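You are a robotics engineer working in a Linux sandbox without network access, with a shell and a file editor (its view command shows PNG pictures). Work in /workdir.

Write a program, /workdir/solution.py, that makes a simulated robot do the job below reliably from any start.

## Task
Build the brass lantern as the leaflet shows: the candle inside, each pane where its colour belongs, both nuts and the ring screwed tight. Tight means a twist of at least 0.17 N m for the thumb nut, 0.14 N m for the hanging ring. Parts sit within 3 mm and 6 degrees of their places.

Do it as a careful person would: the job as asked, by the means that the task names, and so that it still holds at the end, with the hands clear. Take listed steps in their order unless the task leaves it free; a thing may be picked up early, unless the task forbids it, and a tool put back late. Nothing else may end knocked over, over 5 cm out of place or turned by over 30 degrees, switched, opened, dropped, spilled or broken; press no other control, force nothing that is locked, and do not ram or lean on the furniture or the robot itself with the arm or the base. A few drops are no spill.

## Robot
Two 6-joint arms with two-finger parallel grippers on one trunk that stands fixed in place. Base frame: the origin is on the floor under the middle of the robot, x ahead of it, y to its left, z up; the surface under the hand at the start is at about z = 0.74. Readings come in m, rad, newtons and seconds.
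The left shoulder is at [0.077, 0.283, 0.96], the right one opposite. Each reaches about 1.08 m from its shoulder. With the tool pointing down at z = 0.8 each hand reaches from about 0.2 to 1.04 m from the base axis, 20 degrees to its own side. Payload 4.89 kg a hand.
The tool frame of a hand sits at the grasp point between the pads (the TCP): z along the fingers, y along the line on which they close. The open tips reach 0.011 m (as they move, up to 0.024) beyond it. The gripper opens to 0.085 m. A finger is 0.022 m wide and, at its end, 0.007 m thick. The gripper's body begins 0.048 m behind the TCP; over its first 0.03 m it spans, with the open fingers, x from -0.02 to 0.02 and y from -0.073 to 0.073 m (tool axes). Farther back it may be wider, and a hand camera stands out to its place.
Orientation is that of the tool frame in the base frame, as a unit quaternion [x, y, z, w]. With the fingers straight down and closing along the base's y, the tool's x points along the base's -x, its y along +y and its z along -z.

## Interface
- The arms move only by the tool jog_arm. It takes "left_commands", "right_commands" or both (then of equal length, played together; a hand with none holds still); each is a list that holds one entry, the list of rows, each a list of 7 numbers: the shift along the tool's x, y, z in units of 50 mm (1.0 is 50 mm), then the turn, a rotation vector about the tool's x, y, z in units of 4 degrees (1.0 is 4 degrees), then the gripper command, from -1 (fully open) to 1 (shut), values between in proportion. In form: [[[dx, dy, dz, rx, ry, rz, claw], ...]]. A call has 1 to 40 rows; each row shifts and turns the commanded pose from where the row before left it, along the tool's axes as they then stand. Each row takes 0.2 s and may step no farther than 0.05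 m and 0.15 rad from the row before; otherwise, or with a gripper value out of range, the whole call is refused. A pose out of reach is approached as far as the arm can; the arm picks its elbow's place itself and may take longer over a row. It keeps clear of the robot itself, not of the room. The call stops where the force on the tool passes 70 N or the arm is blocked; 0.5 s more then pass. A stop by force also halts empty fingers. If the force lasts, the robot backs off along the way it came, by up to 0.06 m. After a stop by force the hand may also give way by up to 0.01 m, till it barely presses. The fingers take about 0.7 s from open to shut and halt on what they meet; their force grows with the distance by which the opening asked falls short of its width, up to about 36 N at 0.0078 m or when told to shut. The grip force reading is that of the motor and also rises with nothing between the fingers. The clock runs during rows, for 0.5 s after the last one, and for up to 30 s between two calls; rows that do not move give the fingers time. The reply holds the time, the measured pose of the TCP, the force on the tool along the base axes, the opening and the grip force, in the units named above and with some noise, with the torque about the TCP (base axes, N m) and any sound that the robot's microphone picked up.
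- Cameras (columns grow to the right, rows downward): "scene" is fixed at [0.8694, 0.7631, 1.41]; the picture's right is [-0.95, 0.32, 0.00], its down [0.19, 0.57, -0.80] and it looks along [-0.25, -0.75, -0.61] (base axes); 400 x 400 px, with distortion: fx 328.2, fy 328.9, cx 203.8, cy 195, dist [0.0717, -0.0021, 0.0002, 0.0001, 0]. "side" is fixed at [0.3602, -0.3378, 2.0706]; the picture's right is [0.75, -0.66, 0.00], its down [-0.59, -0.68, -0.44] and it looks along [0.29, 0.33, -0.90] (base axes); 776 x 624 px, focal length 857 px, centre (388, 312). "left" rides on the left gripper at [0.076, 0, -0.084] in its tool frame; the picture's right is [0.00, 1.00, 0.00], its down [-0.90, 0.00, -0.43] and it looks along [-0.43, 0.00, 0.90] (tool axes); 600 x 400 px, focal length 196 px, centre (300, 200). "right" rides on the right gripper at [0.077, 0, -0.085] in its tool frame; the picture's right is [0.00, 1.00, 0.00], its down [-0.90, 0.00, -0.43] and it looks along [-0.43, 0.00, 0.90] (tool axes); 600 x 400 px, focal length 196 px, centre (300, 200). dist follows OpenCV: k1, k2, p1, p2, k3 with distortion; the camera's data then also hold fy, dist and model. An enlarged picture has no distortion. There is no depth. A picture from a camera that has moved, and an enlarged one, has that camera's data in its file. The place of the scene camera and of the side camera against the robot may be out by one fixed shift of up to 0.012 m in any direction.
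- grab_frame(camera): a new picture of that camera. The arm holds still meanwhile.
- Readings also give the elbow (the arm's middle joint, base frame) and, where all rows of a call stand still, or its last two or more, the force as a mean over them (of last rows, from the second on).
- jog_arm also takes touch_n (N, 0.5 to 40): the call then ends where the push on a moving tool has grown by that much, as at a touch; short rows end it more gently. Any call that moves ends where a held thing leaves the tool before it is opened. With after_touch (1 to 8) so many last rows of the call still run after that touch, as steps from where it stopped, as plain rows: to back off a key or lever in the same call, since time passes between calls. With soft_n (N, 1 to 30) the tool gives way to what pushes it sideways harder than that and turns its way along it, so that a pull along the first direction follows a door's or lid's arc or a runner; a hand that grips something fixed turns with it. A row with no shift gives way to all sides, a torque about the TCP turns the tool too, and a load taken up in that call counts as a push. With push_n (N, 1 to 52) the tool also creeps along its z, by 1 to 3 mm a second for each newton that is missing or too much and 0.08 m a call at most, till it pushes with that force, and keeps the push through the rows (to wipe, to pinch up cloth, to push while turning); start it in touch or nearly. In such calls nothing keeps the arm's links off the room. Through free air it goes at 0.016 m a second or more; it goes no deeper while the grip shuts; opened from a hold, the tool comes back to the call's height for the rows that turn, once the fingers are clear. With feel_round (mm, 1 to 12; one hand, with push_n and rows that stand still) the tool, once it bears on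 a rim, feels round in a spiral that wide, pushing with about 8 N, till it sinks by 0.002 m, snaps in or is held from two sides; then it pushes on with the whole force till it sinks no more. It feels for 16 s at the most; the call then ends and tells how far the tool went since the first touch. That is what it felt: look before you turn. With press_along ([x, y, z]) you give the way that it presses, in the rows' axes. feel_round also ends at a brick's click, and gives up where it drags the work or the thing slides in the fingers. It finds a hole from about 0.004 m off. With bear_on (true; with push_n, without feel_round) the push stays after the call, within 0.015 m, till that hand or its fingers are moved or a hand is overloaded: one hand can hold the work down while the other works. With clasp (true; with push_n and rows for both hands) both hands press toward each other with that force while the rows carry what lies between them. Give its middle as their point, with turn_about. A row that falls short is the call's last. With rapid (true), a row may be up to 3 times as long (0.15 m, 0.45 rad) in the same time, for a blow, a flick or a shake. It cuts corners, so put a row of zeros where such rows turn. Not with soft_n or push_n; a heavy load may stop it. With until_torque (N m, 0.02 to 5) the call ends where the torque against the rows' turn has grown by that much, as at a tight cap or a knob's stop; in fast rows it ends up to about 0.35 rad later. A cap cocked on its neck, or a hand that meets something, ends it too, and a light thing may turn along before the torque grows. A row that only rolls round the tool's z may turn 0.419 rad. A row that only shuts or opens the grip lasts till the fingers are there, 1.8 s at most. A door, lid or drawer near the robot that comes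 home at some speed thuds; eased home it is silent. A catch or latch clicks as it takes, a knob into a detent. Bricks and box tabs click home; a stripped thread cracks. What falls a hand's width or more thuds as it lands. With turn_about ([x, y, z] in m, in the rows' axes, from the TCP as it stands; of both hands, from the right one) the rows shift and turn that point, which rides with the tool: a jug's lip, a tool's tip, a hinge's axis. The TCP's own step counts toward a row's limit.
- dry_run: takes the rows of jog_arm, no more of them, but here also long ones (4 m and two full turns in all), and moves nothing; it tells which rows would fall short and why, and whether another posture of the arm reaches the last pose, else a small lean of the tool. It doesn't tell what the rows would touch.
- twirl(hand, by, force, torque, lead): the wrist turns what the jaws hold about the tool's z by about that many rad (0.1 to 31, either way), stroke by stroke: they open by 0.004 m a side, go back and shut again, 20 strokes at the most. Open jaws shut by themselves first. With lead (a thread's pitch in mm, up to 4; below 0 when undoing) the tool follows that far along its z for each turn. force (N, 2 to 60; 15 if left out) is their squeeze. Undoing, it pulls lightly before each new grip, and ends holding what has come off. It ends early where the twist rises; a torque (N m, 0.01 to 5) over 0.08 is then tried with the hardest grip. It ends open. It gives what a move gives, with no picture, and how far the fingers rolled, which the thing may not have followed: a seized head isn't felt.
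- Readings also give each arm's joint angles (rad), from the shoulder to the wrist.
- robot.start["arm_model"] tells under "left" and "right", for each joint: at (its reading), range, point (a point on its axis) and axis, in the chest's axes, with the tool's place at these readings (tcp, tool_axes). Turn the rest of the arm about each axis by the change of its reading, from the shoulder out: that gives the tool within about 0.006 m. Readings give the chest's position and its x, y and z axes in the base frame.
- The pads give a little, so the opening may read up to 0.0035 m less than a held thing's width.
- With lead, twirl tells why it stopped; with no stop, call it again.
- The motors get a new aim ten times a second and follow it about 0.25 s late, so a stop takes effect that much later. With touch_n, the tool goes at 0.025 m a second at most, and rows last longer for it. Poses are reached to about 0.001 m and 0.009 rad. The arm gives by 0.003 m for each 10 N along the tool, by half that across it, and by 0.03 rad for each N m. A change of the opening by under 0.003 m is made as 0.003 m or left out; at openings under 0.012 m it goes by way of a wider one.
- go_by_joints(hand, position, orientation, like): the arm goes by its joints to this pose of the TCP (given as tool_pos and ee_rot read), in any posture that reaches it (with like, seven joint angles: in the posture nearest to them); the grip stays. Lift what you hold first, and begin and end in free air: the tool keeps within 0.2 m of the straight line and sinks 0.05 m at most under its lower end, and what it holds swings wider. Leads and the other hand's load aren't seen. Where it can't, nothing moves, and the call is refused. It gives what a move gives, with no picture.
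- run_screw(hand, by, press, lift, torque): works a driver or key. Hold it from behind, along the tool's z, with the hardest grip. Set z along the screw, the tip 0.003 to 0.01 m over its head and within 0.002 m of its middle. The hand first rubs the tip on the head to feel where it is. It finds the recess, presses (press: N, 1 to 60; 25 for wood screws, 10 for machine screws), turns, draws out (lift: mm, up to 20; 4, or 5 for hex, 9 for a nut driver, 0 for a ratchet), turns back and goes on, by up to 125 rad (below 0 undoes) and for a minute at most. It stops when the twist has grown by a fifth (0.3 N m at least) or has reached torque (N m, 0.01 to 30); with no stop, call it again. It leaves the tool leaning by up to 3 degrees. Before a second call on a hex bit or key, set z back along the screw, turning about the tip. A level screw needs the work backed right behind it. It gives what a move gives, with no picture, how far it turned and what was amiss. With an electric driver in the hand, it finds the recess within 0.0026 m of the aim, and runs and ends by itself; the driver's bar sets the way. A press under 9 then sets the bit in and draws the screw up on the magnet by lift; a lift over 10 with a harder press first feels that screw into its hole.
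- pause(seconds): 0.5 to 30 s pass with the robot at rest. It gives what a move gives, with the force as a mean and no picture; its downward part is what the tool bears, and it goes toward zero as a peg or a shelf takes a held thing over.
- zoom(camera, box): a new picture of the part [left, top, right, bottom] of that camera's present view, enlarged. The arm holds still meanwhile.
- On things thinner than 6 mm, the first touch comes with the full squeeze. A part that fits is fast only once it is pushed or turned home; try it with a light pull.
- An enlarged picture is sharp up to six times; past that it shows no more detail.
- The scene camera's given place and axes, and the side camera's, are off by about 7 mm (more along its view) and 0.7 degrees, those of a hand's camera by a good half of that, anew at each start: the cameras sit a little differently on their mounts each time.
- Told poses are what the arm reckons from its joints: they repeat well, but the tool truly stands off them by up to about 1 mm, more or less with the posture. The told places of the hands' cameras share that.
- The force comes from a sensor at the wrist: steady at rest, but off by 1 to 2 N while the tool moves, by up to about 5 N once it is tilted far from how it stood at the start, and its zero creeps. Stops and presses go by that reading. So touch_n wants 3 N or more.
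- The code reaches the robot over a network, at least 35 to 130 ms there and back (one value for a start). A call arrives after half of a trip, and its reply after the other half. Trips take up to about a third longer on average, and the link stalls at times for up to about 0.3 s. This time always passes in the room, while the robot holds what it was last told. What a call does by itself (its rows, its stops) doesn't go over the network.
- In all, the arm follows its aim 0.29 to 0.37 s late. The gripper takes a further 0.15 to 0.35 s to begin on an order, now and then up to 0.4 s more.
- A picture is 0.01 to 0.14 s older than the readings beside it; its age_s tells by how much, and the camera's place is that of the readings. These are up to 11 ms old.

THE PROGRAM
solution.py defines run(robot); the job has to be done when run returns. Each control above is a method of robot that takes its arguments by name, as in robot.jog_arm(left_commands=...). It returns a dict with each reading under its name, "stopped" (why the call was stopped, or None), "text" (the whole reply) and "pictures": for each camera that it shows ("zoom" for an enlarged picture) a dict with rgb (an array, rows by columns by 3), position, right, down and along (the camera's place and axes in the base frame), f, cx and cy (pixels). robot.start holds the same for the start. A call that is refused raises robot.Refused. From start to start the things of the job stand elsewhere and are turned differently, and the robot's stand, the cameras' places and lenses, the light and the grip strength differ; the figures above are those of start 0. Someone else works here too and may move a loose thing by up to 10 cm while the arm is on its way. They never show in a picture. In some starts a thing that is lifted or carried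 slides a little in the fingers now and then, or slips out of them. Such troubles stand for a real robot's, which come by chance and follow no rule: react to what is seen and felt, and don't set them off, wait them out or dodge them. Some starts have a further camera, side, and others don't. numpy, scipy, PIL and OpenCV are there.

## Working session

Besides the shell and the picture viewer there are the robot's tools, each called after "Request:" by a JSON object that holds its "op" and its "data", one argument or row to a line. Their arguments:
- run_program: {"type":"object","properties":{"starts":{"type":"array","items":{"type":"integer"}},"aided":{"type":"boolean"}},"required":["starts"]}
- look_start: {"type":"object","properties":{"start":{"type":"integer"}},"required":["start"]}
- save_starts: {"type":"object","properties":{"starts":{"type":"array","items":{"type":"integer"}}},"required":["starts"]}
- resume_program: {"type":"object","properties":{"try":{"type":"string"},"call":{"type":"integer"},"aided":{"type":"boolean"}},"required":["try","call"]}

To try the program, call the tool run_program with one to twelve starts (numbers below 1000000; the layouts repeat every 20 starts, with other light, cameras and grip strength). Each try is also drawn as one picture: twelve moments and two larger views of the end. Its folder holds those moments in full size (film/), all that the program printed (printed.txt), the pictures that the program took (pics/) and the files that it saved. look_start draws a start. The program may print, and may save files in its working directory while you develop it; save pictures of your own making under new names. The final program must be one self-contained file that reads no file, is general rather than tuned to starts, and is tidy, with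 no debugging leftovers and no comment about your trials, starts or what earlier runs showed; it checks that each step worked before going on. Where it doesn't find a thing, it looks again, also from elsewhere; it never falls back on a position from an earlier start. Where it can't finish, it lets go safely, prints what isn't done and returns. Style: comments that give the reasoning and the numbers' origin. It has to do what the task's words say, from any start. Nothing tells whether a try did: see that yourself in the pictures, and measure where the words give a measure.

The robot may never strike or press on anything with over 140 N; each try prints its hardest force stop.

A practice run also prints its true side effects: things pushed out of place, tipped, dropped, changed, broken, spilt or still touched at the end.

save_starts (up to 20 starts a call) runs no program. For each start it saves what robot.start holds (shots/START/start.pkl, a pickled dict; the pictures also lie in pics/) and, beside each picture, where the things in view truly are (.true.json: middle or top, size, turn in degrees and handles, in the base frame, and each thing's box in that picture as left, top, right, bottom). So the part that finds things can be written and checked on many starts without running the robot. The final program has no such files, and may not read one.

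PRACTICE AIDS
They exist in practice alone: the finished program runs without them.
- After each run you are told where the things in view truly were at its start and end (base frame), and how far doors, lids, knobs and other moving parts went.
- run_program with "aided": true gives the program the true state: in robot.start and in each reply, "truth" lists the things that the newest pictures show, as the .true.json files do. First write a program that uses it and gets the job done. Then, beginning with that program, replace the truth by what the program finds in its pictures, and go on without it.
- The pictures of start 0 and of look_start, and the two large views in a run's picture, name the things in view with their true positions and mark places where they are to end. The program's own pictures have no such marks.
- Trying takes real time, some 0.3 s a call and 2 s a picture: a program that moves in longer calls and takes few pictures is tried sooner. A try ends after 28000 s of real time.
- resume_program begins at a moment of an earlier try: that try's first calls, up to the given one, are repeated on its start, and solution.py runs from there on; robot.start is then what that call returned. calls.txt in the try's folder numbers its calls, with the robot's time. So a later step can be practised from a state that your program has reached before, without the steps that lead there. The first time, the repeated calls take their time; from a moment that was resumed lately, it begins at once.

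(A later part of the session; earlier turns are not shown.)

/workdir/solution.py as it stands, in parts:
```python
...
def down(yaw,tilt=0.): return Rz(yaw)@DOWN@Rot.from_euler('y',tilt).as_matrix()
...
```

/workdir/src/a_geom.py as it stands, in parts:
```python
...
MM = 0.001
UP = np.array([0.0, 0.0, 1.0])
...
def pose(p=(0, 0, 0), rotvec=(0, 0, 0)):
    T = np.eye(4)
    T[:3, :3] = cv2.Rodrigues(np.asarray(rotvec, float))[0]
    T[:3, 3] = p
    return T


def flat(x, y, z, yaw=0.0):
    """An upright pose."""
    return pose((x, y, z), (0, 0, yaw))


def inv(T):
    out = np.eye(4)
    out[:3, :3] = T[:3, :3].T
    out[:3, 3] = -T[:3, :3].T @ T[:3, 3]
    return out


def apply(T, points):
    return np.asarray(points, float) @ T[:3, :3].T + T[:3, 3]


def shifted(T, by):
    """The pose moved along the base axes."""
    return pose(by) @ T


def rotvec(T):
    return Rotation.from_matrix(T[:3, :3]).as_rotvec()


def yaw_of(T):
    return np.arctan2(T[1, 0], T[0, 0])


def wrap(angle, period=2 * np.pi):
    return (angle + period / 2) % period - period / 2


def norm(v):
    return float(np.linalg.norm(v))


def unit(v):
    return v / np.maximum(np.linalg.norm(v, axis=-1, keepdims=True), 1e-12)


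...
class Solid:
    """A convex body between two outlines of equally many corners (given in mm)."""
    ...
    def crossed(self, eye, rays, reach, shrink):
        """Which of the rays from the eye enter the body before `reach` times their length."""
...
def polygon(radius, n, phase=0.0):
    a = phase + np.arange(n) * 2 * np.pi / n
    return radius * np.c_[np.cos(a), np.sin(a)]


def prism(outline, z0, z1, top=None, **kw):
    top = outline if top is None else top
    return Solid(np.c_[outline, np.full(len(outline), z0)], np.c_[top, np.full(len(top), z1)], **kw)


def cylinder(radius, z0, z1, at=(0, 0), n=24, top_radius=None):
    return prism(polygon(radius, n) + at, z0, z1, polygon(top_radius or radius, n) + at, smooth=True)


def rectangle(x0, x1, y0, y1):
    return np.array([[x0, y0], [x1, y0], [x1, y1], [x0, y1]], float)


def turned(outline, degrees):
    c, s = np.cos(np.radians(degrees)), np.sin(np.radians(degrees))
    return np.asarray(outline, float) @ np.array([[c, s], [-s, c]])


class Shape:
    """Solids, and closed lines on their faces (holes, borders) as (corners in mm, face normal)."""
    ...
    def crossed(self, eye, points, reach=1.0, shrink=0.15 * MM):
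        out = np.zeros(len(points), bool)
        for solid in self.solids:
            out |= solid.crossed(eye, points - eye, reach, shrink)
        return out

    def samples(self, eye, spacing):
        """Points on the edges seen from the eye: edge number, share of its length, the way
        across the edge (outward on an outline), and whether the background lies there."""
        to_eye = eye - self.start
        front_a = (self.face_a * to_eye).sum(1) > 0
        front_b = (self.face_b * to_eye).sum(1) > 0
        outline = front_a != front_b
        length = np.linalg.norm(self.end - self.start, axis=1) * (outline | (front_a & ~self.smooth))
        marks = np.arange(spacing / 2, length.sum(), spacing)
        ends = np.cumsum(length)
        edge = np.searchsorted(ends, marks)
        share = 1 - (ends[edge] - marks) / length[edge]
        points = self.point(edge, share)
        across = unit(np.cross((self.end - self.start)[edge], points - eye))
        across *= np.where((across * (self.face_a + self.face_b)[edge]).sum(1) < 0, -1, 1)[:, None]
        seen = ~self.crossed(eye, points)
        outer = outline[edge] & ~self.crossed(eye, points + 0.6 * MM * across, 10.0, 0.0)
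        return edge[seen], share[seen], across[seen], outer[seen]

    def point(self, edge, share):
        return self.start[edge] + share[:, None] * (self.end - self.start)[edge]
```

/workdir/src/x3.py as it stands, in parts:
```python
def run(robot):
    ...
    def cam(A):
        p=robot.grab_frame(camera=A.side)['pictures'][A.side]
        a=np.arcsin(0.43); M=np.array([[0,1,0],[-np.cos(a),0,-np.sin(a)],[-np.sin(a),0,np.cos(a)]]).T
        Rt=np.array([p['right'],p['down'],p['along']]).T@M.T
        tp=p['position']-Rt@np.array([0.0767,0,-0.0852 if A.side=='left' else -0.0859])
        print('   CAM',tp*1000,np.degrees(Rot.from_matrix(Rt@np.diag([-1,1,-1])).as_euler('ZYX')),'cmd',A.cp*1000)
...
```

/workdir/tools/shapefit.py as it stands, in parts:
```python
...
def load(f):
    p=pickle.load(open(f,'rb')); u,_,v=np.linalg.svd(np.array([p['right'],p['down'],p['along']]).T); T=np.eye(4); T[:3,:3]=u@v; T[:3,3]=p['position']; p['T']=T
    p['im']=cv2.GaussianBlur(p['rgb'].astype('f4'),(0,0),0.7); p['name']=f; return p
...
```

```bash
cd /workdir; cat > src/b_parts.py <<'E'


# ---------------------------------------------------------------- the parts
# Sizes in mm, measured in enlarged pictures. Each origin is the middle of the underside.

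TABLE = 0.74
DECK = 24 * MM          # the frame's floor, on which the panes and the candle stand
EAVES = 134 * MM        # the top of the posts and brackets, on which the roof lies
STUD_OUT = 80 * MM      # the two studs stand this far out on the frame's x axis
STUD_TOP = 148 * MM
SLOT_OUT = 50.25 * MM   # the middle of the grooves, from the frame's axis
PANE_HEIGHT = 108 * MM
RACK_FLOOR = 8 * MM
ROOF_KNOB = 74 * MM     # the top of the roof's knob, on which the ring ends
ROOF_TOP = 82 * MM
EAR = 3.2 * MM          # thickness of the roof's ears, on which the nuts end
HOOP_MIDDLE = 29.15 * MM


def hexagon(apothem):
    return polygon(apothem / np.cos(np.pi / 6), 6)


def circle(radius, z, at=(0, 0), n=16):
    return np.c_[polygon(radius, n) + at, np.full(n, z)]


def frame_shape():
    solids = [prism(hexagon(67.4), 0, 8), prism(hexagon(60.4), 8, 24), cylinder(21, 24, 36)]
    # A post is a core with two lips on either side; the groove between them is 5.3 wide.
    half = turned([[54.8, -24.6], [45.7, -24.6]], 30)
    core = np.vstack([hexagon(54.8)[0], half, (half * [1, -1])[::-1]])
    lips = [turned(rectangle(a, a + 1.9, -24.6, -20.6), 30) for a in (45.7, 52.9)]
    for k in range(0, 360, 60):
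        solids += [prism(turned(o, k), 24, 133.6) for o in [core] + lips + [o * [1, -1] for o in lips]]
    for k in (0, 180):
        at = turned([80, 0], k)
        solids += [prism(turned(rectangle(61.5, 88, -6.9, 6.9), k), 130, 134),
                   cylinder(3, 134, 147.2, at, 12), cylinder(3, 147.2, 148, at, 12, 2.2)]
    return Shape(solids, [(circle(19, 36, n=24), UP)])


def roof_shape():
    solids = [prism(hexagon(58.8), 0, 3.2), cylinder(12, 53.4, 74), cylinder(3, 74, 82, n=12)]
    solids += [prism(turned(rectangle(60, 91, -10.7, 10.7), k), 0, 3.2) for k in (0, 180)]
    dome = [(56.2, 3.2), (50.2, 16.7), (38.1, 34.5), (14, 55.4)]
    solids += [prism(polygon(r0, 6), z0, z1, polygon(r1, 6)) for (r0, z0), (r1, z1) in zip(dome, dome[1:])]
    return Shape(solids, [(circle(3.6, 3.2, (x, 0)), UP) for x in (80, -80)])


def ring_shape():
    """A round boss under a twelve-sided hoop that stands in the xz plane."""
    tube = polygon(3.05, 6)

    def section(k):
        out, a = 15.1 + tube[:, 0], k * np.pi / 6
        return np.c_[out * np.cos(a), tube[:, 1], HOOP_MIDDLE / MM + out * np.sin(a)]

    return Shape([cylinder(13, 0, 9.3)] + [Solid(section(k), section(k + 1)) for k in range(12)],
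                 [(circle(3.5, 0), -UP)])


def pane_shape():
    glass = rectangle(-20.5, 20.5, 3.5, 104.5)
    return Shape([prism(rectangle(-24, 24, -2, 2), 0, 108)],
                 [(np.c_[glass[:, 0], np.full(4, 2 * s), glass[:, 1]], (0, s, 0)) for s in (1, -1)])


FRAME = frame_shape()
ROOF = roof_shape()
RING = ring_shape()
PANE = pane_shape()
CANDLE = Shape([cylinder(17, 0, 69.6, n=32)])
NUT = Shape([cylinder(9, 0, 14.3), prism(polygon(12.6, 10), 14.3, 26.5),
             prism(polygon(12.1, 10), 26.5, 30, polygon(5, 10), drawn=False)])
RACK = Shape([prism(rectangle(-110, 110, -30, 30), 0, 26)])


# ---------------------------------------------------------------- the gripper, in the tool frame

def fingertip(width):
    """How far the tips stand beyond the TCP: they swing on links of 57 mm."""
    swing = np.arcsin(np.clip((width / MM / 2 - 5.5) / 57.15, -1, 1))
    return (24 - 57.15 * (1 - np.cos(swing))) * MM


def gripper_shape(width, margin=0.0):
    """Fingers, links and body at this opening, each grown by the margin (mm)."""
    half, tip, m = width / MM / 2, fingertip(width) / MM, margin
    solids = [cylinder(38 + m, -240, -48 + m, n=12),
              prism(rectangle(-60 - m, -30, -25, 25), -130, -70 + m)]
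    for side in ([1, 1], [1, -1]):
        def slab(x, y0, y1):
            return rectangle(-x - m, x + m, y0 - m, y1 + m) * side
        knuckle = slab(20, half + 1, half + 28)
        solids += [prism(slab(11, half, half + 13), tip - 37.5, tip + m, slab(11, half, half + 7.5)),
                   prism(knuckle, tip - 50, tip - 36 + m, slab(14, half + 1, half + 22)),
                   prism(slab(20, 6, 56 + half * 0.4), -78, tip - 50, knuckle)]
    return Shape(solids)


CAMERA_BOX = Shape([prism(rectangle(62, 103, -16, 16), -116, -73), prism(rectangle(30, 62, -8, 8), -125, -95)])
E
cat > src/c_vision.py <<'E'


# ---------------------------------------------------------------- pictures

def told_mount(side):
    """Where a hand camera is said to sit in the tool frame (it looks back at the fingers by 25.47 degrees)."""
    s, c = np.sin(np.radians(25.47)), np.cos(np.radians(25.47))
    T = pose((76.7 * MM, 0, {"left": -85.15, "right": -85.87}[side] * MM))
    T[:3, :3] = [[0, -c, -s], [1, 0, 0], [0, -s, c]]
    return T


class View:
    """A picture of a hand camera, with the pose of the tool that took it."""

    def __init__(self, picture, hand):
        u, _, v = np.linalg.svd(np.array([picture[k] for k in ("right", "down", "along")], float).T)
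        told = pose(picture["position"])
        told[:3, :3] = u @ v
        self.tool = told @ inv(told_mount(hand.side))
        self.hand = hand
        self.gripper = gripper_shape(hand.width, 1.0)
        self.f = picture["f"]
        self.centre = np.array([picture["cx"], picture["cy"]]) - 0.5
        self.image = cv2.GaussianBlur(picture["rgb"].astype("f4"), (0, 0), 0.7)
        self.size = np.array(self.image.shape[1::-1])

    @property
    def camera(self):
        return self.tool @ self.hand.mount

    def project(self, points):
        p = apply(inv(self.camera), points)
        return p[..., :2] / np.maximum(p[..., 2:], 1e-3) * self.f + self.centre

    def shows(self, uv, border=1):
        return ((uv > border) & (uv < self.size - 1 - border)).all(-1)

    def pixel(self, point):
        """The width that one pixel covers at this point."""
        return max(apply(inv(self.camera), point)[2], 0.02) / self.f

    def hidden(self, points, others=()):
        """Which points lie behind the gripper or behind others, given as (shape, pose)."""
        out = np.zeros(len(points), bool)
        for shape, T in [(self.gripper, self.tool), *others]:
            out |= shape.crossed(apply(inv(T), self.camera[:3, 3]), apply(inv(T), points))
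        return out

    def edges(self, shape, T, others=(), spacing=6):
        """The edges that should show if the shape stood at T, as points some pixels apart:
        their places in the shape, their normals in the picture, and which lie on the outline."""
        step = max(spacing * self.pixel(apply(T, shape.middle)), 0.5 * MM)
        edge, share, outer = shape.samples(apply(inv(T), self.camera[:3, 3]), step)
        local = shape.point(edge, share)
        uv = self.project(apply(T, local))
        ahead = self.project(apply(T, local + 1e-4 * unit((shape.end - shape.start)[edge])))
        keep = self.shows(uv, 5) & ~self.hidden(apply(T, local), others)
        return local[keep], (unit(ahead - uv)[:, ::-1] * [1, -1])[keep], outer[keep]

    def grain(self, blur):
        """The direction of the edge at each pixel as a vector of twice its angle: of length near 1
        on a clear edge and 0 on plain ground. Hue counts more than brightness, which shadows change."""
        log = np.log(self.image + 12)
        tones = np.dstack([log[..., 0] - log[..., 1], log[..., 2] - log[..., 1], 0.6 * log[..., 1]])
        tones = cv2.GaussianBlur(tones, (0, 0), max(0.6 * blur, 0.5))
        gx, gy = (cv2.Sobel(tones, cv2.CV_32F, dx, 1 - dx) / 8 for dx in (1, 0))
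        parts = [(gx * gx - gy * gy).sum(2), 2 * (gx * gy).sum(2), (gx * gx + gy * gy).sum(2)]
        parts = cv2.GaussianBlur(np.dstack(parts), (0, 0), max(0.5 * blur, 0.5))
        faint = 0.04 / (1 + 0.6 * blur)
        return parts[..., :2] / (parts[..., 2:] + faint ** 2)

    def agreement(self, grain, uv, normals):
        """1 where the picture has an edge with this normal at uv, 0 on plain ground, -1 across an edge."""
        at = np.clip(np.rint(uv).astype(int), 0, self.size - 1)
        doubled = np.c_[normals[:, 0] ** 2 - normals[:, 1] ** 2, 2 * normals[:, 0] * normals[:, 1]]
        return (grain[at[..., 1], at[..., 0]] * doubled).sum(-1) * self.shows(uv)

    def nearest_edges(self, uv, normals, reach):
        """How far along its normal the best edge near each point lies (pixels), and its strength."""
        steps = np.arange(-reach - 1, reach + 1.01, 0.5)
        line = uv[:, None] + steps[:, None] * normals[:, None]
        profile = 0
        for aside in (-1.5, 0, 1.5):
            at = (line + aside * (normals[:, ::-1] * [1, -1])[:, None]).astype("f4")
            profile = profile + cv2.remap(self.image, at[..., 0], at[..., 1], cv2.INTER_CUBIC) / 3
        slope, steps = np.linalg.norm(profile[:, 2:] - profile[:, :-2], axis=2), steps[1:-1]
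        before, peak, after = slope[:, :-2], slope[:, 1:-1], slope[:, 2:]
        score = peak * (peak >= before) * (peak >= after) * np.exp(-(steps[1:-1] / reach) ** 2)
        i, k = np.arange(len(uv)), score.argmax(1)
        bend = np.minimum(before - 2 * peak + after, -1e-6)[i, k]
        return steps[k + 1] + 0.25 * (before - after)[i, k] / bend, score[i, k]


def grid(span, step, axes):
    """Shifts on a grid of this half width, along the given directions."""
    line = np.arange(-int(span / step), int(span / step) + 1) * step
    return np.stack(np.meshgrid(*[line] * len(axes)), -1).reshape(-1, len(axes)) @ np.asarray(axes, float)


def weights(outer):
    """Edges within the outline are often faint on plain brass, so they count less."""
    return np.where(outer, 1.0, 0.4)


def match(views, shape, guesses, span, axes=np.eye(3)[:2], others=()):
    """The guess, shifted by up to span along the axes, whose edges agree best with the pictures."""
    step = span / 10
    shifts = grid(span, step, axes)
    middle = apply(guesses[0], shape.middle)
    grains = [v.grain(max(1.0, step / v.pixel(middle))) for v in views]
    best = (-np.inf, guesses[0])
    for T in guesses:
        total, count = np.zeros(len(shifts)), 1e-9
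        for view, grain in zip(views, grains):
            local, normals, outer = view.edges(shape, T, others, 8)
            uv = view.project(apply(T, local) + shifts[:, None])
            total += view.agreement(grain, uv, normals) @ weights(outer)
            count += weights(outer).sum()
        if total.max() / count > best[0]:
            best = (total.max() / count, shifted(T, shifts[total.argmax()]))
    return best[1]


def fit(views, shape, T, slack, pivot=None, others=(), reaches=(7, 4, 3, 2, 2)):
    """Draws the shape's edges onto those of the pictures. slack tells how far (mm, degrees) it may
    shift along and turn about the axes of the pivot, by default the base axes through its middle."""
    pivot = pose(apply(T, shape.middle)) if pivot is None else pivot
    scale = np.maximum(slack, 1e-6) * np.repeat([MM, np.radians(1)], 3)

    def moved(x):
        return pivot @ pose(*np.split(x * scale, 2)) @ inv(pivot) @ T

    x = np.zeros(6)
    for reach in reaches:
        rows = []
        for view in views:
            local, normals, outer = view.edges(shape, moved(x), others)
            if len(local):
                uv = view.project(apply(moved(x), local))
                off, strength = view.nearest_edges(uv, normals, reach)
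                slopes = [((view.project(apply(moved(x + 1e-3 * e), local)) - uv) * normals).sum(1) / 1e-3
                          for e in np.eye(6)]
                rows.append(np.c_[np.transpose(slopes), off, weights(outer) * (strength > 3)])
        if not rows:
            break
        rows = np.vstack(rows)
        J, off, dx = rows[:, :6], rows[:, 6], np.zeros(6)
        for _ in range(10):
            # Neighbouring points share their errors, so each counts as if it were 2 pixels uncertain.
            w = rows[:, 7] / (1 + ((J @ dx - off) / (0.35 * reach)) ** 2) ** 2 / 4
            dx = np.linalg.solve(J.T @ (J * w[:, None]) + np.eye(6), J.T @ (w * off) - x)
        x = x + dx
    return moved(x)


def likeness(views, shape, T, others=()):
    """How well the outline is borne out: about 0.8 for a thing that is there, under 0.3 for none."""
    scores = []
    for view in views:
        local, normals, outer = view.edges(shape, T, others)
        scores += list(view.agreement(view.grain(1.0), view.project(apply(T, local)), normals)[outer])
    return np.sum(scores) / max(len(scores), 15)
E
python3 - <<'E'
import re
s=open('/workdir/src/a_geom.py').read()
old=s[s.index("    def samples(self, eye, spacing):"):s.index("    def point(self, edge, share):")]
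new='''    def samples(self, eye, spacing):
        """Points on the edges seen from the eye: edge number, share of its length, and whether
        the background lies beside the point."""
        to_eye = eye - self.start
        front_a = (self.face_a * to_eye).sum(1) > 0
        front_b = (self.face_b * to_eye).sum(1) > 0
        outline = front_a != front_b
        length = np.linalg.norm(self.end - self.start, axis=1) * (outline | (front_a & ~self.smooth))
        marks = np.arange(spacing / 2, length.sum(), spacing)
        ends = np.cumsum(length)
        edge = np.searchsorted(ends, marks)
        share = 1 - (ends[edge] - marks) / length[edge]
        seen = ~self.crossed(eye, self.point(edge, share))
        edge, share = edge[seen], share[seen]
        points = self.point(edge, share)
        outward = unit(np.cross((self.end - self.start)[edge], points - eye))
        outward *= np.where((outward * (self.face_a + self.face_b)[edge]).sum(1) < 0, -1, 1)[:, None]
        return edge, share, outline[edge] & ~self.crossed(eye, points + 0.6 * MM * outward, 10.0, 0.0)

'''
open('/workdir/src/a_geom.py','w').write(s.replace(old,new))
E
cat > tools/lib.py <<'E'
import os,pickle,glob,json,time
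os.environ['OMP_NUM_THREADS']='1'; os.environ['OPENBLAS_NUM_THREADS']='1'
for _f in sorted(glob.glob('/workdir/src/[a-h]_*.py')): exec(compile(open(_f).read(),_f,'exec'))
np.set_printoptions(precision=2,suppress=True,linewidth=200)
class FakeHand:
    def __init__(s,side,width=.085,mount=None): s.side=side; s.width=width; s.mount=told_mount(side) if mount is None else mount
def loadview(f,hand):
    p=pickle.load(open(f,'rb')); hand.width=p.get('width',.085); return View(p,hand)
def draw(view,items,scale=1.5,gain=1.2):
    im=cv2.resize(cv2.convertScaleAbs(view.image[...,::-1],alpha=gain),None,fx=scale,fy=scale,interpolation=cv2.INTER_CUBIC)
    for shape,T,others in items:
        l,n,o=view.edges(shape,T,others)
        for u,oo in zip(view.project(apply(T,l)),o): cv2.circle(im,tuple(np.round(((u+.5)*scale-.5)*16).astype(int)),14,(255,0,255) if oo else (255,255,0),-1,cv2.LINE_AA,4)
    return im
def sheet(ims,out,cols=2):
    ims=list(ims)
    while len(ims)%cols: ims.append(ims[0]*0)
    cv2.imwrite(out,np.vstack([np.hstack(ims[i:i+cols]) for i in range(0,len(ims),cols)]))
def show(T): return f'{T[:3,3]*1000} {np.degrees(rotvec(T))}'
E
cat > tools/t4.py <<'E'
from lib import *
cal=pickle.load(open('v/cal.pkl','rb')); print([(show(T),c*1000) for T,c in cal])
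rng=np.random.default_rng(0); r=np.radians
ims=[]
def test(tag,files,hand,shape,T,yaws,span,slack,n=3):
    for f in files:
        v=loadview(f,hand); out=[]
        for k in range(n):
            G=shifted(T,[*rng.uniform(-span*.7,span*.7,2),0]); c=apply(G,shape.middle); d=rng.uniform(-1,1)*max(yaws)*.8
            t=time.time()
            M=match([v],shape,[pose(c)@flat(0,0,0,r(a+d))@pose(-c)@G for a in yaws],span); t1=time.time()
            F=fit([v],shape,M,slack); t2=time.time()
            out.append(f'{(F[:3,3]-T[:3,3])*1000}{np.degrees(rotvec(F@inv(T)))[2]:.2f} q{likeness([v],shape,F):.2f}')
        print(tag,f[-8:],*out,f'| off q{likeness([v],shape,shifted(F,[.003,.003,0])):.2f} {t1-t:.2f} {t2-t1:.2f}')
        ims.append(draw(v,[(shape,F,())],1))
def H(side,c): return FakeHand(side,mount=told_mount(side)@pose(c[:3],c[3:]))
hl18,hl6,hr18,hr6=[H(s,c) for s,(T,c) in zip(('left','left','right','right'),cal)]
G=lambda p:sorted(glob.glob('runs/'+p+'.pkl'))
UPR=(5,5,0,0,0,5)
test('frame',G('005_start18/fr?'),hl18,FRAME,cal[0][0],(-8,-4,0,4,8),.015,UPR)
test('nut',G('005_start6/nu?'),hl6,NUT,flat(.5,.028,.74,r(-107+18)),(-12,0,12),.008,UPR)
test('ring',G('005_start18/ri?'),hl18,RING,flat(.642,-.016,.748,r(125))@pose(rotvec=[r(105.6),0,0])@pose([0,0,-.024]),(-12,-6,0,6,12),.008,(5,5,1,0,0,5))
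test('roof',G('005_start18/ro?'),hr18,ROOF,flat(.642,-.221,.74,r([t for t in json.load(open('shots/18/pics/000_scene.true.json'))['things'] if t['name']=='lantern roof'][0]['yaw'])),(-8,-4,0,4,8),.012,UPR)
sheet(ims[:12],'v/a.png',3)
E
python3 tools/t4.py
```

```text
[('[798.    45.23 740.03] [  0.     0.   177.66]', array([-2.46,  0.14, -2.95, -1.8 , -1.  ,  3.99])), ('[641.41  -7.94 741.27] [ 0.    0.   98.54]', array([-0.93, -3.78, -1.06, -6.8 , -3.13,  1.97])), ('[798.67  44.45 742.  ] [  0.     0.   177.71]', array([-2.76, -0.73, -8.51, -3.33,  5.61, -0.43])), ('[641.01  -7.87 741.29] [ 0.   0.  98.5]', array([-6.86, -3.33, -3.5 , -1.59, -5.47, -0.05])), ('[798.11  62.95 740.01] [0.   0.   8.59]', array([-1.23, -2.75, -1.41, -2.4 ,  4.21, -7.12]))]
frame /fr0.pkl [-0.26  0.02  0.  ]0.03 q0.89 [-0.26  0.02  0.  ]0.04 q0.88 [-0.26  0.02  0.  ]0.04 q0.89 | off q0.38 0.62 0.25
frame /fr1.pkl [-0.08 -0.14  0.  ]0.02 q0.86 [-0.08 -0.14  0.  ]0.01 q0.86 [-0.08 -0.14  0.  ]0.01 q0.86 | off q0.41 0.64 0.26
frame /fr2.pkl [-0.16  0.21  0.  ]0.08 q0.90 [-0.16  0.2   0.  ]0.08 q0.90 [-0.16  0.21  0.  ]0.08 q0.90 | off q0.33 0.65 0.27
frame /fr3.pkl [-0.24 -0.05  0.  ]0.03 q0.87 [-0.24 -0.05  0.  ]0.04 q0.87 [-0.24 -0.05  0.  ]0.04 q0.87 | off q0.40 0.57 0.24
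frame /fr4.pkl [-0.07  0.05  0.  ]0.03 q0.85 [-0.08  0.06  0.  ]0.03 q0.86 [-0.07  0.05  0.  ]0.03 q0.84 | off q0.32 0.61 0.24
nut /nu0.pkl [ 1.   -0.68  0.  ]0.23 q0.91 [ 1.02 -0.66  0.  ]-1.08 q0.90 [ 1.01 -0.68  0.  ]0.26 q0.91 | off q0.05 0.05 0.01
nut /nu1.pkl [ 1.55 -2.55  0.  ]1.67 q0.93 [ 1.54 -2.56  0.  ]2.37 q0.93 [ 1.54 -2.56  0.  ]2.49 q0.92 | off q0.04 0.06 0.02
nut /nu2.pkl [ 0.35 -0.41  0.  ]0.17 q0.92 [ 0.32 -0.41  0.  ]-1.23 q0.91 [ 0.35 -0.41  0.  ]0.87 q0.91 | off q0.01 0.05 0.01
ring /ri0.pkl [-0.35  0.19  0.49]0.31 q0.89 [-0.36  0.2   0.49]0.28 q0.89 [-0.35  0.19  0.48]0.31 q0.89 | off q0.16 0.18 0.05
ring /ri1.pkl [ 0.23 -0.01  0.29]0.54 q0.72 [ 0.23 -0.    0.3 ]0.54 q0.72 [ 0.23 -0.01  0.3 ]0.54 q0.72 | off q0.18 0.18 0.05
ring /ri2.pkl [ 0.2  -0.24  0.25]0.41 q0.88 [ 0.21 -0.25  0.24]0.41 q0.88 [ 0.21 -0.24  0.25]0.42 q0.88 | off q0.21 0.17 0.04
ring /ri3.pkl [-0.25  0.54  0.14]0.27 q0.90 [-0.25  0.53  0.16]0.28 q0.89 [-0.25  0.54  0.15]0.27 q0.90 | off q0.13 0.16 0.04
roof /ro0.pkl [-6.51  5.    0.  ]-0.18 q0.96 [-6.51  5.    0.  ]-0.17 q0.96 [-6.51  5.    0.  ]-0.18 q0.96 | off q0.44 0.21 0.05
roof /ro1.pkl [-6.71  5.67  0.  ]-0.34 q0.95 [-6.71  5.66  0.  ]-0.35 q0.95 [-6.71  5.66  0.  ]-0.32 q0.95 | off q0.44 0.23 0.05
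roof /ro2.pkl [-6.52  4.3   0.  ]-0.08 q0.96 [-6.52  4.3   0.  ]-0.08 q0.96 [-6.53  4.3   0.  ]-0.08 q0.96 | off q0.50 0.20 0.04
roof /ro3.pkl [-4.78  5.01  0.  ]0.11 q0.90 [-4.76  5.02  0.  ]0.11 q0.92 [-4.78  5.    0.  ]0.10 q0.90 | off q0.61 0.14 0.03
roof /ro4.pkl [-6.42  7.24  0.  ]-0.20 q0.93 [-6.41  7.23  0.  ]-0.19 q0.93 [-6.41  7.21  0.  ]-0.23 q0.93 | off q0.56 0.17 0.04
```

```bash
cd /workdir; python3 - <<'E'
s=open('src/b_parts.py').read()
old=s[s.index("def gripper_shape"):]
new='''def gripper_shape(width, margin=0.0):
    """Fingers, links and body at this opening, each grown by the margin (mm)."""
    half, tip, m = width / MM / 2, fingertip(width) / MM, margin
    solids = [cylinder(38 + m, -240, -48 + m, n=12),
              prism(rectangle(-60 - m, -30, -25, 25), -130, -70 + m)]
    for side in ([1, 1], [1, -1]):
        def slab(x, y0, y1):
            return rectangle(-x - m, x + m, y0 - m, y1 + m) * side
        knuckle = slab(14, half + 1, half + 32)
        solids += [prism(slab(11, half, half + 13), tip - 37.5, tip + m, slab(11, half, half + 7.5)),
                   prism(knuckle, tip - 52, tip - 36 + m, slab(14, half + 1, half + 16)),
                   prism(slab(14, 20, 60 + 0.3 * half), -78, tip - 52, knuckle),
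                   prism(slab(20, 6, 20), -78, tip - 37 + m, slab(20, half + 1, half + 14))]
    return Shape(solids)


CAMERA_BOX = Shape([prism(rectangle(62, 103, -16, 16), -116, -73), prism(rectangle(30, 62, -8, 8), -125, -95)])
'''
open('src/b_parts.py','w').write(s.replace(old,new))
E
cat > src/d_hand.py <<'E'


# ---------------------------------------------------------------- the arms

DOWN = pose(rotvec=(0, np.pi, 0))
FULL_OPEN = 0.085
STRETCH = 0.803     # of the 0.817 m that upper arm and forearm span when straight
ROLL = 2.95         # the last joint ends at 3.05 rad
CRUISE = 1.04       # with the TCP this high, a pane in the fingers clears the frame by 6 cm


class Trouble(Exception):
    """A step did not work."""


def hanging(p, yaw=0.0, lean=0.0):
    """The fingers pointing down, leaning about the line on which they close. At yaw 0 the camera
    is on the robot's side."""
    return flat(*p, yaw) @ DOWN @ pose(rotvec=(0, lean, 0))


class Hand:
    def __init__(self, robot, side):
        self.robot, self.side = robot, side
        self.sign = 1 if side == "left" else -1
        self.base = np.array([0.06, 0.42 * self.sign, 0.96])    # where the first two axes meet
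        self.mount = told_mount(side)
        self.claw = -1.0
        self.thing = None       # what the fingers hold
        self.held = None        # its pose in the tool frame
        self.note(robot.start)
        self.aim = self.pose    # the commanded pose, from which rows count

    def note(self, reply):
        self.pose = pose(reply[self.side + "_tool_pos"], Rotation.from_quat(reply[self.side + "_ee_rot"]).as_rotvec())
        self.force = np.array(reply[self.side + "_contact_force"])
        self.torque = np.array(reply[self.side + "_torque"])
        self.width = reply[self.side + "_gripper_width"]
        return reply

    # ---- reach (lengths from the robot's arm model)

    def posture(self, T):
        """For this pose of the tool: the arm's bearing, the span of upper arm and forearm, the last joint."""
        z = T[:3, 2]
        wrist = T[:3, 3] - 0.242 * z - self.base
        bearing = np.arctan2(wrist[1], wrist[0]) + self.sign * np.arcsin(min(0.134 / norm(wrist[:2]), 1))
        across = np.array([-np.sin(bearing), np.cos(bearing), 0])
        outward = unit(np.cross(z, across))
        span = wrist - 0.1 * outward + self.sign * 0.134 * across
        return bearing, norm(span), np.arctan2(-T[:3, 1] @ outward, -T[:3, 0] @ outward)

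    def reaches(self, T):
        _, span, roll = self.posture(T)
        return 0.3 < span <= STRETCH and abs(roll) <= ROLL

    def drawn_in(self, T):
        """The pose, brought as much nearer to the shoulder as reach asks."""
        while self.posture(T)[1] > STRETCH:
            T = shifted(T, 0.003 * unit((self.base - T[:3, 3]) * [1, 1, 0]))
        return T

    def way_up(self, T):
        """Poses from T up to cruising height, as straight as reach allows."""
        rise = CRUISE - T[2, 3]
        steps = int(np.ceil(rise / 0.04))
        return [T] + [self.drawn_in(shifted(T, UP * rise * (i + 1) / steps)) for i in range(steps)]

    # ---- motion

    def between(self, A, B, step, turn=0.14):
        """Poses from A to B. Lean and yaw change evenly, the yaw the way round that the wrist allows."""
        ends = []
        for T in (A, B):
            axis = np.cross(-UP, T[:3, 2])
            lean = unit(axis) * np.arctan2(norm(axis), -T[2, 2])
            bearing = self.posture(T)[0]
            yaw = bearing + wrap(yaw_of(pose(rotvec=-lean) @ T @ DOWN) - bearing)
            ends.append(np.r_[T[:3, 3], lean, yaw])
        change = ends[1] - ends[0]
        n = int(np.ceil(max(norm(change[:3]) / step, (norm(change[3:6]) + abs(change[6])) / turn, 1e-6)))
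        states = [ends[0] + change * (i + 1) / n for i in range(n)]
        return [pose(s[:3], s[3:6]) @ flat(0, 0, 0, s[6]) @ DOWN for s in states]

    def play(self, poses, **options):
        """Runs through the poses, one a row. Tells why it stopped, or None."""
        for first in range(0, len(poses), 40):
            rows = []
            for T in poses[first:first + 40]:
                step = inv(self.aim) @ T
                rows.append([*map(float, step[:3, 3] / 0.05), *map(float, np.degrees(rotvec(step)) / 4), self.claw])
                self.aim = T
            reply = self.note(self.robot.jog_arm(**{self.side + "_commands": [rows]}, **options))
            stopped = reply["stopped"] or ("out of reach" if "short by" in reply["text"] else None)
            if stopped or "push_n" in options or "soft_n" in options:
                self.aim = self.pose
            if stopped:
                return stopped
        return None

    def move(self, *goals, step=0.04, rest=2, **options):
        """Goes through the goals and rests for some rows, since the arm follows its aim late."""
        poses = [self.aim]
        for goal in goals:
            poses += self.between(poses[-1], goal, step)
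        return self.play(poses[1:] + poses[-1:] * rest, **options)

    def go(self, *goals, **options):
        """A move through free air, which must not be stopped."""
        stopped = self.move(*goals, **options)
        if stopped:
            raise Trouble(f"the {self.side} hand was stopped: {stopped}")

    def travel(self, goal):
        """Up to cruising height, across, and down to the goal."""
        self.go(*self.way_up(self.aim)[1:], *self.way_up(goal)[::-1])

    def lower(self, depth, step=0.002, touch=4.0):
        """Feels its way straight down. Tells whether it touched anything."""
        return self.move(shifted(self.aim, -depth * UP), step=step, rest=0, touch_n=touch) is not None

    def park(self):
        """Out of the other arm's way, over the near edge of the table."""
        place = hanging((0.42, 0.52 * self.sign, 1.1))
        if norm((place - self.aim)[:3, 3]) > 0.02:
            self.travel(place)

    def open(self, width):
        self.claw = float(np.clip(1 - 2 * width / FULL_OPEN, -1, 1))
        self.play([self.aim])

    def shut(self):
        self.open(0.0)

    # ---- the hand's camera

    def look(self, points=None):
        """A picture, enlarged so that these points just fit in (it is sharp up to six times)."""
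        if points is None:
            picture = self.robot.grab_frame(camera=self.side)["pictures"][self.side]
        else:
            p = apply(inv(self.aim @ self.mount), points)
            uv = 196 * p[:, :2] / np.maximum(p[:, 2:], 0.02) + [300, 200]
            low, high = uv.min(0) - 8, uv.max(0) + 8
            half = np.clip(np.ceil(((high - low) / [6, 4]).max()), 17, 100) * np.array([3, 2])
            middle = np.clip(np.rint((low + high) / 2), half, [600, 400] - half)
            box = [int(c) for c in (*(middle - half), *(middle + half))]
            picture = self.robot.zoom(camera=self.side, box=box)["pictures"]["zoom"]
        view = View(picture, self)
        self.aim = view.tool    # the picture tells the pose more finely than the joint readings do
        return view
E
cat > src/z_dev.py <<'E'


# ======================================================================== development hooks
import pickle, time, json
np.set_printoptions(precision=2, suppress=True, linewidth=220)
def show(T): return f'{T[:3,3]*1000} {np.degrees(rotvec(T))}'
_count=[0]
def dump(view, tag, items=()):
    _count[0]+=1; name=f'{_count[0]:03d}_{tag}'
    im=cv2.convertScaleAbs(view.image[...,::-1],alpha=1.25); im=cv2.resize(im,None,fx=1.5,fy=1.5,interpolation=cv2.INTER_CUBIC)
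    for shape,T,others in items:
        l,n,o=view.edges(shape,T,others,8)
        for u,oo in zip(view.project(apply(T,l)),o): cv2.circle(im,tuple(np.round(((u+.5)*1.5-.5)*16).astype(int)),14,(255,0,255) if oo else (255,255,0),-1,cv2.LINE_AA,4)
    cv2.imwrite(name+'.jpg',im,[cv2.IMWRITE_JPEG_QUALITY,90])
    pickle.dump(dict(view.picture,width=view.width,side=view.hand.side,mount=view.hand.mount,poses=[T for _,T,_ in items],truth=view.truth),open(name+'.pkl','wb'))
    return name
_vinit=View.__init__
def _vi(self,picture,hand):
    _vinit(self,picture,hand); self.picture=picture; self.width=hand.width; self.truth=getattr(hand.robot,'truth',None)
View.__init__=_vi
class Spy:
    def __init__(s,robot): s.r=robot; s.start=robot.start; s.Refused=robot.Refused; s.truth=robot.start.get('truth'); s.n=0
    def __getattr__(s,name):
        def call(**kw):
            r=getattr(s.r,name)(**kw); s.n+=1
            if r.get('truth') is not None: s.truth=r['truth']
            if name not in('zoom','grab_frame'):
                side='left' if 'left_commands' in kw or kw.get('hand')=='left' else 'right'
                opt={k:v for k,v in kw.items() if not k.endswith('_commands')}
                rows=len(kw[side+'_commands'][0]) if side+'_commands' in kw else ''
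                if side+'_tool_pos' in r:
                    print(f"    [{s.n}] {name} {side[0]} {rows} {opt or ''} t={r.get('time')} p={np.array(r[side+'_tool_pos'])*1000} F={np.array(r[side+'_contact_force'])} T={np.array(r[side+'_torque'])} w={r[side+'_gripper_width']*1000:.1f} ff={r[side+'_finger_force']} q7={r[side+'_joint angles'][-1]}"+(f" STOP {r['stopped']}" if r['stopped'] else ''))
                for l in r['text'].split('\n'):
                    if l and not l.startswith(('time:','left_','right_','chest','left joints allow','right joints allow','truth')) and l!=r['stopped']: print('       >>',l[:400])
            return r
        return call
def truth_things(truth):
    out=[]
    for t in truth:
        n=t['name']; x,y,z=t['centre']; a=np.radians(t['yaw'])
        if n=='hanging ring': out.append(('ring',RING,flat(x,y,.748,a)@pose(rotvec=[np.radians(105.6),0,0])@pose([0,0,-.024])))
        elif n=='pane rack': out.append(('rack',RACK,flat(x,y,TABLE,a)))
        elif n.endswith('pane'): out.append((n,PANE,flat(x,y,TABLE+RACK_FLOOR,a)))
        elif n in('lantern frame','lantern roof','pillar candle','thumb nut'): out.append((n.split()[1],dict(frame=FRAME,roof=ROOF,candle=CANDLE,nut=NUT)[n.split()[1]],flat(x,y,TABLE,a)))
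    return out
E
cat > src/y1.py <<'E'
from scipy.optimize import least_squares
def spun(T,shape,degs):
    c=apply(T,shape.middle); return [pose(c)@flat(0,0,0,np.radians(a))@pose(-c)@T for a in degs]
def calibrate(hand,F):
    views,seen=[],[]
    for yaw in np.radians([-80,0,80]):
        hand.travel(hand.drawn_in(hanging((*F[:2,3],0.98),yaw))) if not views else hand.go(hand.drawn_in(hanging((*F[:2,3],0.98),yaw)))
        v=hand.look(apply(F,FRAME.corners)); T=match([v],FRAME,spun(F,FRAME,(-4,0,4)),0.02)
        T=fit([v],FRAME,T,(10,10,10,1,1,5),reaches=(10,7,4,3,2,2)); print('cal',dump(v,'cal',[(FRAME,T,())]),show(T),likeness([v],FRAME,T))
        views.append(v); seen.append(v.project(apply(T,FRAME.corners[::7])))
    told=hand.mount
    def res(x):
        hand.mount=told@pose(x[:3]*MM,x[3:6]*MM); G=flat(*(F[:2,3]+x[6:8]*MM),TABLE,yaw_of(F)+x[8]*MM)
        return np.r_[np.concatenate([(v.project(apply(G,FRAME.corners[::7]))-uv).ravel() for v,uv in zip(views,seen)]),x[:6]*0.3]
    s=least_squares(res,np.zeros(9)); x=s.x; print('mount',x,'rms',res(x).std())
    return flat(*(F[:2,3]+x[6:8]*MM),TABLE,yaw_of(F)+x[8]*MM)
def locate(hand,tag,shape,T,slack=(5,5,0,0,0,5),others=(),span=.008,degs=(-6,0,6)):
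    v=hand.look(apply(T,shape.corners)); M=match([v],shape,spun(T,shape,degs),span,others=others); M=fit([v],shape,M,slack,others=others)
    print('locate',dump(v,tag,[(shape,M,others)]),'moved',show(inv(T)@M),'q',round(likeness([v],shape,M,others),2)); return M
def in_hand(hand,tag,shape,v,slack=(2,.7,1,.5,1.5,.5),others=()):
    T=v.tool@hand.held; M=fit([v],shape,T,slack,pivot=v.tool,others=others,reaches=(10,7,4,3,2,2))
    print('inhand',tag,'delta',show(inv(v.tool)@M@inv(hand.held)),'q',round(likeness([v],shape,M,others),2)); hand.held=inv(v.tool)@M; return M
def pick(hand,tag,shape,T,G,width,slack=(5,5,0,0,0,5),others=(),up=0.05):
    hand.open(width+0.024)
    hand.travel(shifted(T@G,up*UP))
    T=locate(hand,tag,shape,T,slack,others)
    hand.go(shifted(T@G,0.03*UP),rest=0); print('touch',hand.move(T@G,step=0.005,touch_n=4))
    v=hand.look(apply(T,shape.corners)); T=fit([v],shape,T,slack,others=others); dump(v,tag+'_open',[(shape,T,others)]); print('before shut',show(inv(v.tool)@T@G))
    hand.shut(); hand.held=inv(G)
    hand.go(shifted(hand.aim,0.03*UP),step=0.01,rest=0); hand.go(hand.way_up(hand.aim)[-1])
    v=hand.look(apply(hand.aim@hand.held,shape.corners)); M=in_hand(hand,tag,shape,v); dump(v,tag+'_up',[(shape,M,())])
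def line_up(hand,tag,shape,F,local,height,tol,others=lambda F:[],focus=None):
    for k in range(4):
        goal=shifted(F@local,height*UP)@inv(hand.held)
        if k==0: hand.travel(goal)
        else: hand.go(shifted(goal,0.012*UP),goal,step=0.012)
        T=hand.aim@hand.held
        v=hand.look(apply(T,shape.corners if focus is None else focus))
        M=in_hand(hand,tag,shape,v)
        oth=others(F)+[(shape,M)]
        F2=fit([v],FRAME,F,(2,2,0,0,0,1),others=oth); print('frame',show(inv(F)@F2),'q',round(likeness([v],FRAME,F2,oth),2)); F=F2
        dump(v,tag+'_hover',[(shape,M,()),(FRAME,F,oth)])
        e=inv(shifted(F@local,height*UP))@M; print('ERROR',show(e))
        if norm(e[:2,3])<tol and norm(rotvec(e)[:2])<0.006: break
    return F
def nearest(hand,opts): return min(opts,key=lambda o:abs(hand.posture(o[0])[2]))[1]
def run(robot):
    robot=Spy(robot); L,R=Hand(robot,'left'),Hand(robot,'right')
    W=truth_things(robot.start['truth']); get=lambda n:[T for m,s,T in W if m==n]
    F=get('frame')[0]
    L.park(); F=calibrate(R,F); R.park(); F=calibrate(L,F)
    # candle
    C=get('candle')[0]; C=flat(*C[:3,3]); G=hanging((0,0,0.0696-0.02+fingertip(.034)))
    pick(L,'candle',CANDLE,C,G,.034,(5,5,0,0,0,0))
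    local=nearest(L,[(F@flat(0,0,DECK,a)@G,flat(0,0,DECK,a)) for a in np.radians(np.arange(30,360,60))])
    F=line_up(L,'candle',CANDLE,F,local,0.02,0.0006)
    print('touch',L.lower(0.026),show(inv(F@local)@L.pose@L.held)); L.open(.044); L.go(L.way_up(L.aim)[-1])
    inside=[(CANDLE,flat(0,0,DECK))]
    for colour,a0 in(('red',30),('green',90),('blue',150)):
        slots=sorted([flat(0,0,0,np.radians(a))@flat(SLOT_OUT,0,DECK,np.pi/2) for a in(a0,a0+180)],key=lambda S:-(F@S)[1,3])
        for P,hand,slot in zip(sorted(get(colour+' pane'),key=lambda T:-T[1,3]),(L,R),slots):
            (R if hand is L else L).park()
            G=nearest(hand,[(P@g,g) for g in[hanging((0,0,0.108-0.024+0.0238),a) for a in(0,np.pi)]])
            rack=[(RACK,flat(*P[:2,3],TABLE,yaw_of(P)))]
            pick(hand,colour,PANE,P,G,.004,(3,3,.3,1,1,3),rack)
            local=nearest(hand,[(F@slot@flat(0,0,0,a)@G,slot@flat(0,0,0,a)) for a in(0,np.pi)])
            F=line_up(hand,colour,PANE,F,local,0.114,0.00025,lambda F:[(s,F@T) for s,T in inside],np.array([[24,0,0],[-24,0,0],[24,0,108],[-24,0,108]])*MM)
            t=hand.lower(0.014); print('touch',t,show(inv(F@local)@hand.pose@hand.held))
            if t:
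                v=hand.look(apply(hand.aim@hand.held,PANE.corners)); dump(v,'stuck'); return
            t=hand.lower(0.094,step=0.005,touch=8); print('touch',t,show(inv(F@local)@hand.pose@hand.held))
            t=hand.lower(0.012,touch=6); print('touch',t,show(inv(F@local)@hand.pose@hand.held))
            hand.open(.018); hand.go(hand.way_up(hand.aim)[-1]); inside.append((PANE,local))
    L.park()
    O=get('roof')[0]; G=nearest(R,[(O@g,g) for g in[hanging((0,0,0.058+fingertip(.024)),a) for a in(np.pi/2,-np.pi/2)]])
    pick(R,'roof',ROOF,O,G,.024)
    local=nearest(R,[(F@flat(0,0,EAVES,a)@G,flat(0,0,EAVES,a)) for a in(0,np.pi)])
    F=line_up(R,'roof',ROOF,F,local,0.019,0.0004,lambda F:[(s,F@T) for s,T in inside])
    print('touch',R.lower(0.025),show(inv(F@local)@R.pose@R.held)); R.open(.05); R.go(R.way_up(R.aim)[-1]); inside.append((ROOF,local))
    R.park()
    N=max(get('nut'),key=lambda T:T[1,3]); G=nearest(L,[(N@g,g) for g in[hanging((0,0,0.012+fingertip(.024)),a) for a in np.radians(np.arange(0,360,36))]])
    pick(L,'nut',NUT,N,G,.024)
    local=nearest(L,[(F@flat(STUD_OUT,0,EAVES+EAR,a)@G,flat(STUD_OUT,0,EAVES+EAR,a)) for a in np.radians(np.arange(0,360,36))])
    F=line_up(L,'nut',NUT,F,local,0.016,0.0003,lambda F:[(s,F@T) for s,T in inside])
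    print('touch',L.lower(0.02),show(inv(F@local)@L.pose@L.held))
    v=L.look(apply(L.aim@L.held,NUT.corners)); dump(v,'nut_on')
    pickle.dump(dict(F=F,mounts=(L.mount,R.mount),held=L.held),open('state.pkl','wb'))
    L.note(robot.twirl(hand='left',by=12.0,lead=1.0,torque=0.22)); print(show(inv(F@local)@L.pose@L.held)); L.aim=L.pose
    v=L.look(apply(L.aim@L.held,NUT.corners)); dump(v,'nut_tw')
E
cat src/[a-d]_*.py src/z_dev.py src/y1.py > solution.py; python3 -c "
import solution as s, numpy as np
class R: start=__import__('pickle').load(open('shots/0/start.pkl','rb'))
for side in('left','right'):
    h=s.Hand(R,side); print(h.posture(h.pose),R.start[side+'_joint angles']); print(h.posture(s.hanging((.52,-.2,1.08),np.pi/2)))
"
```

```text
(np.float64(0.1204700353335168), 0.5437606414798802, np.float64(-0.1204700353335168)) [-0.12, 0.129, 0.0, 1.688, 1.817, 1.571, -0.12]
(np.float64(-0.7580201339137964), 0.7530136719675765, np.float64(2.328816460708693))
(np.float64(0.1467279748623188), 0.5403119333730871, np.float64(-0.14672797486231884)) [0.147, 0.19, 0.0, 1.698, 1.888, 1.571, 0.148]
(np.float64(0.1801870219163681), 0.5335654272201491, np.float64(1.3906093048785284))
```

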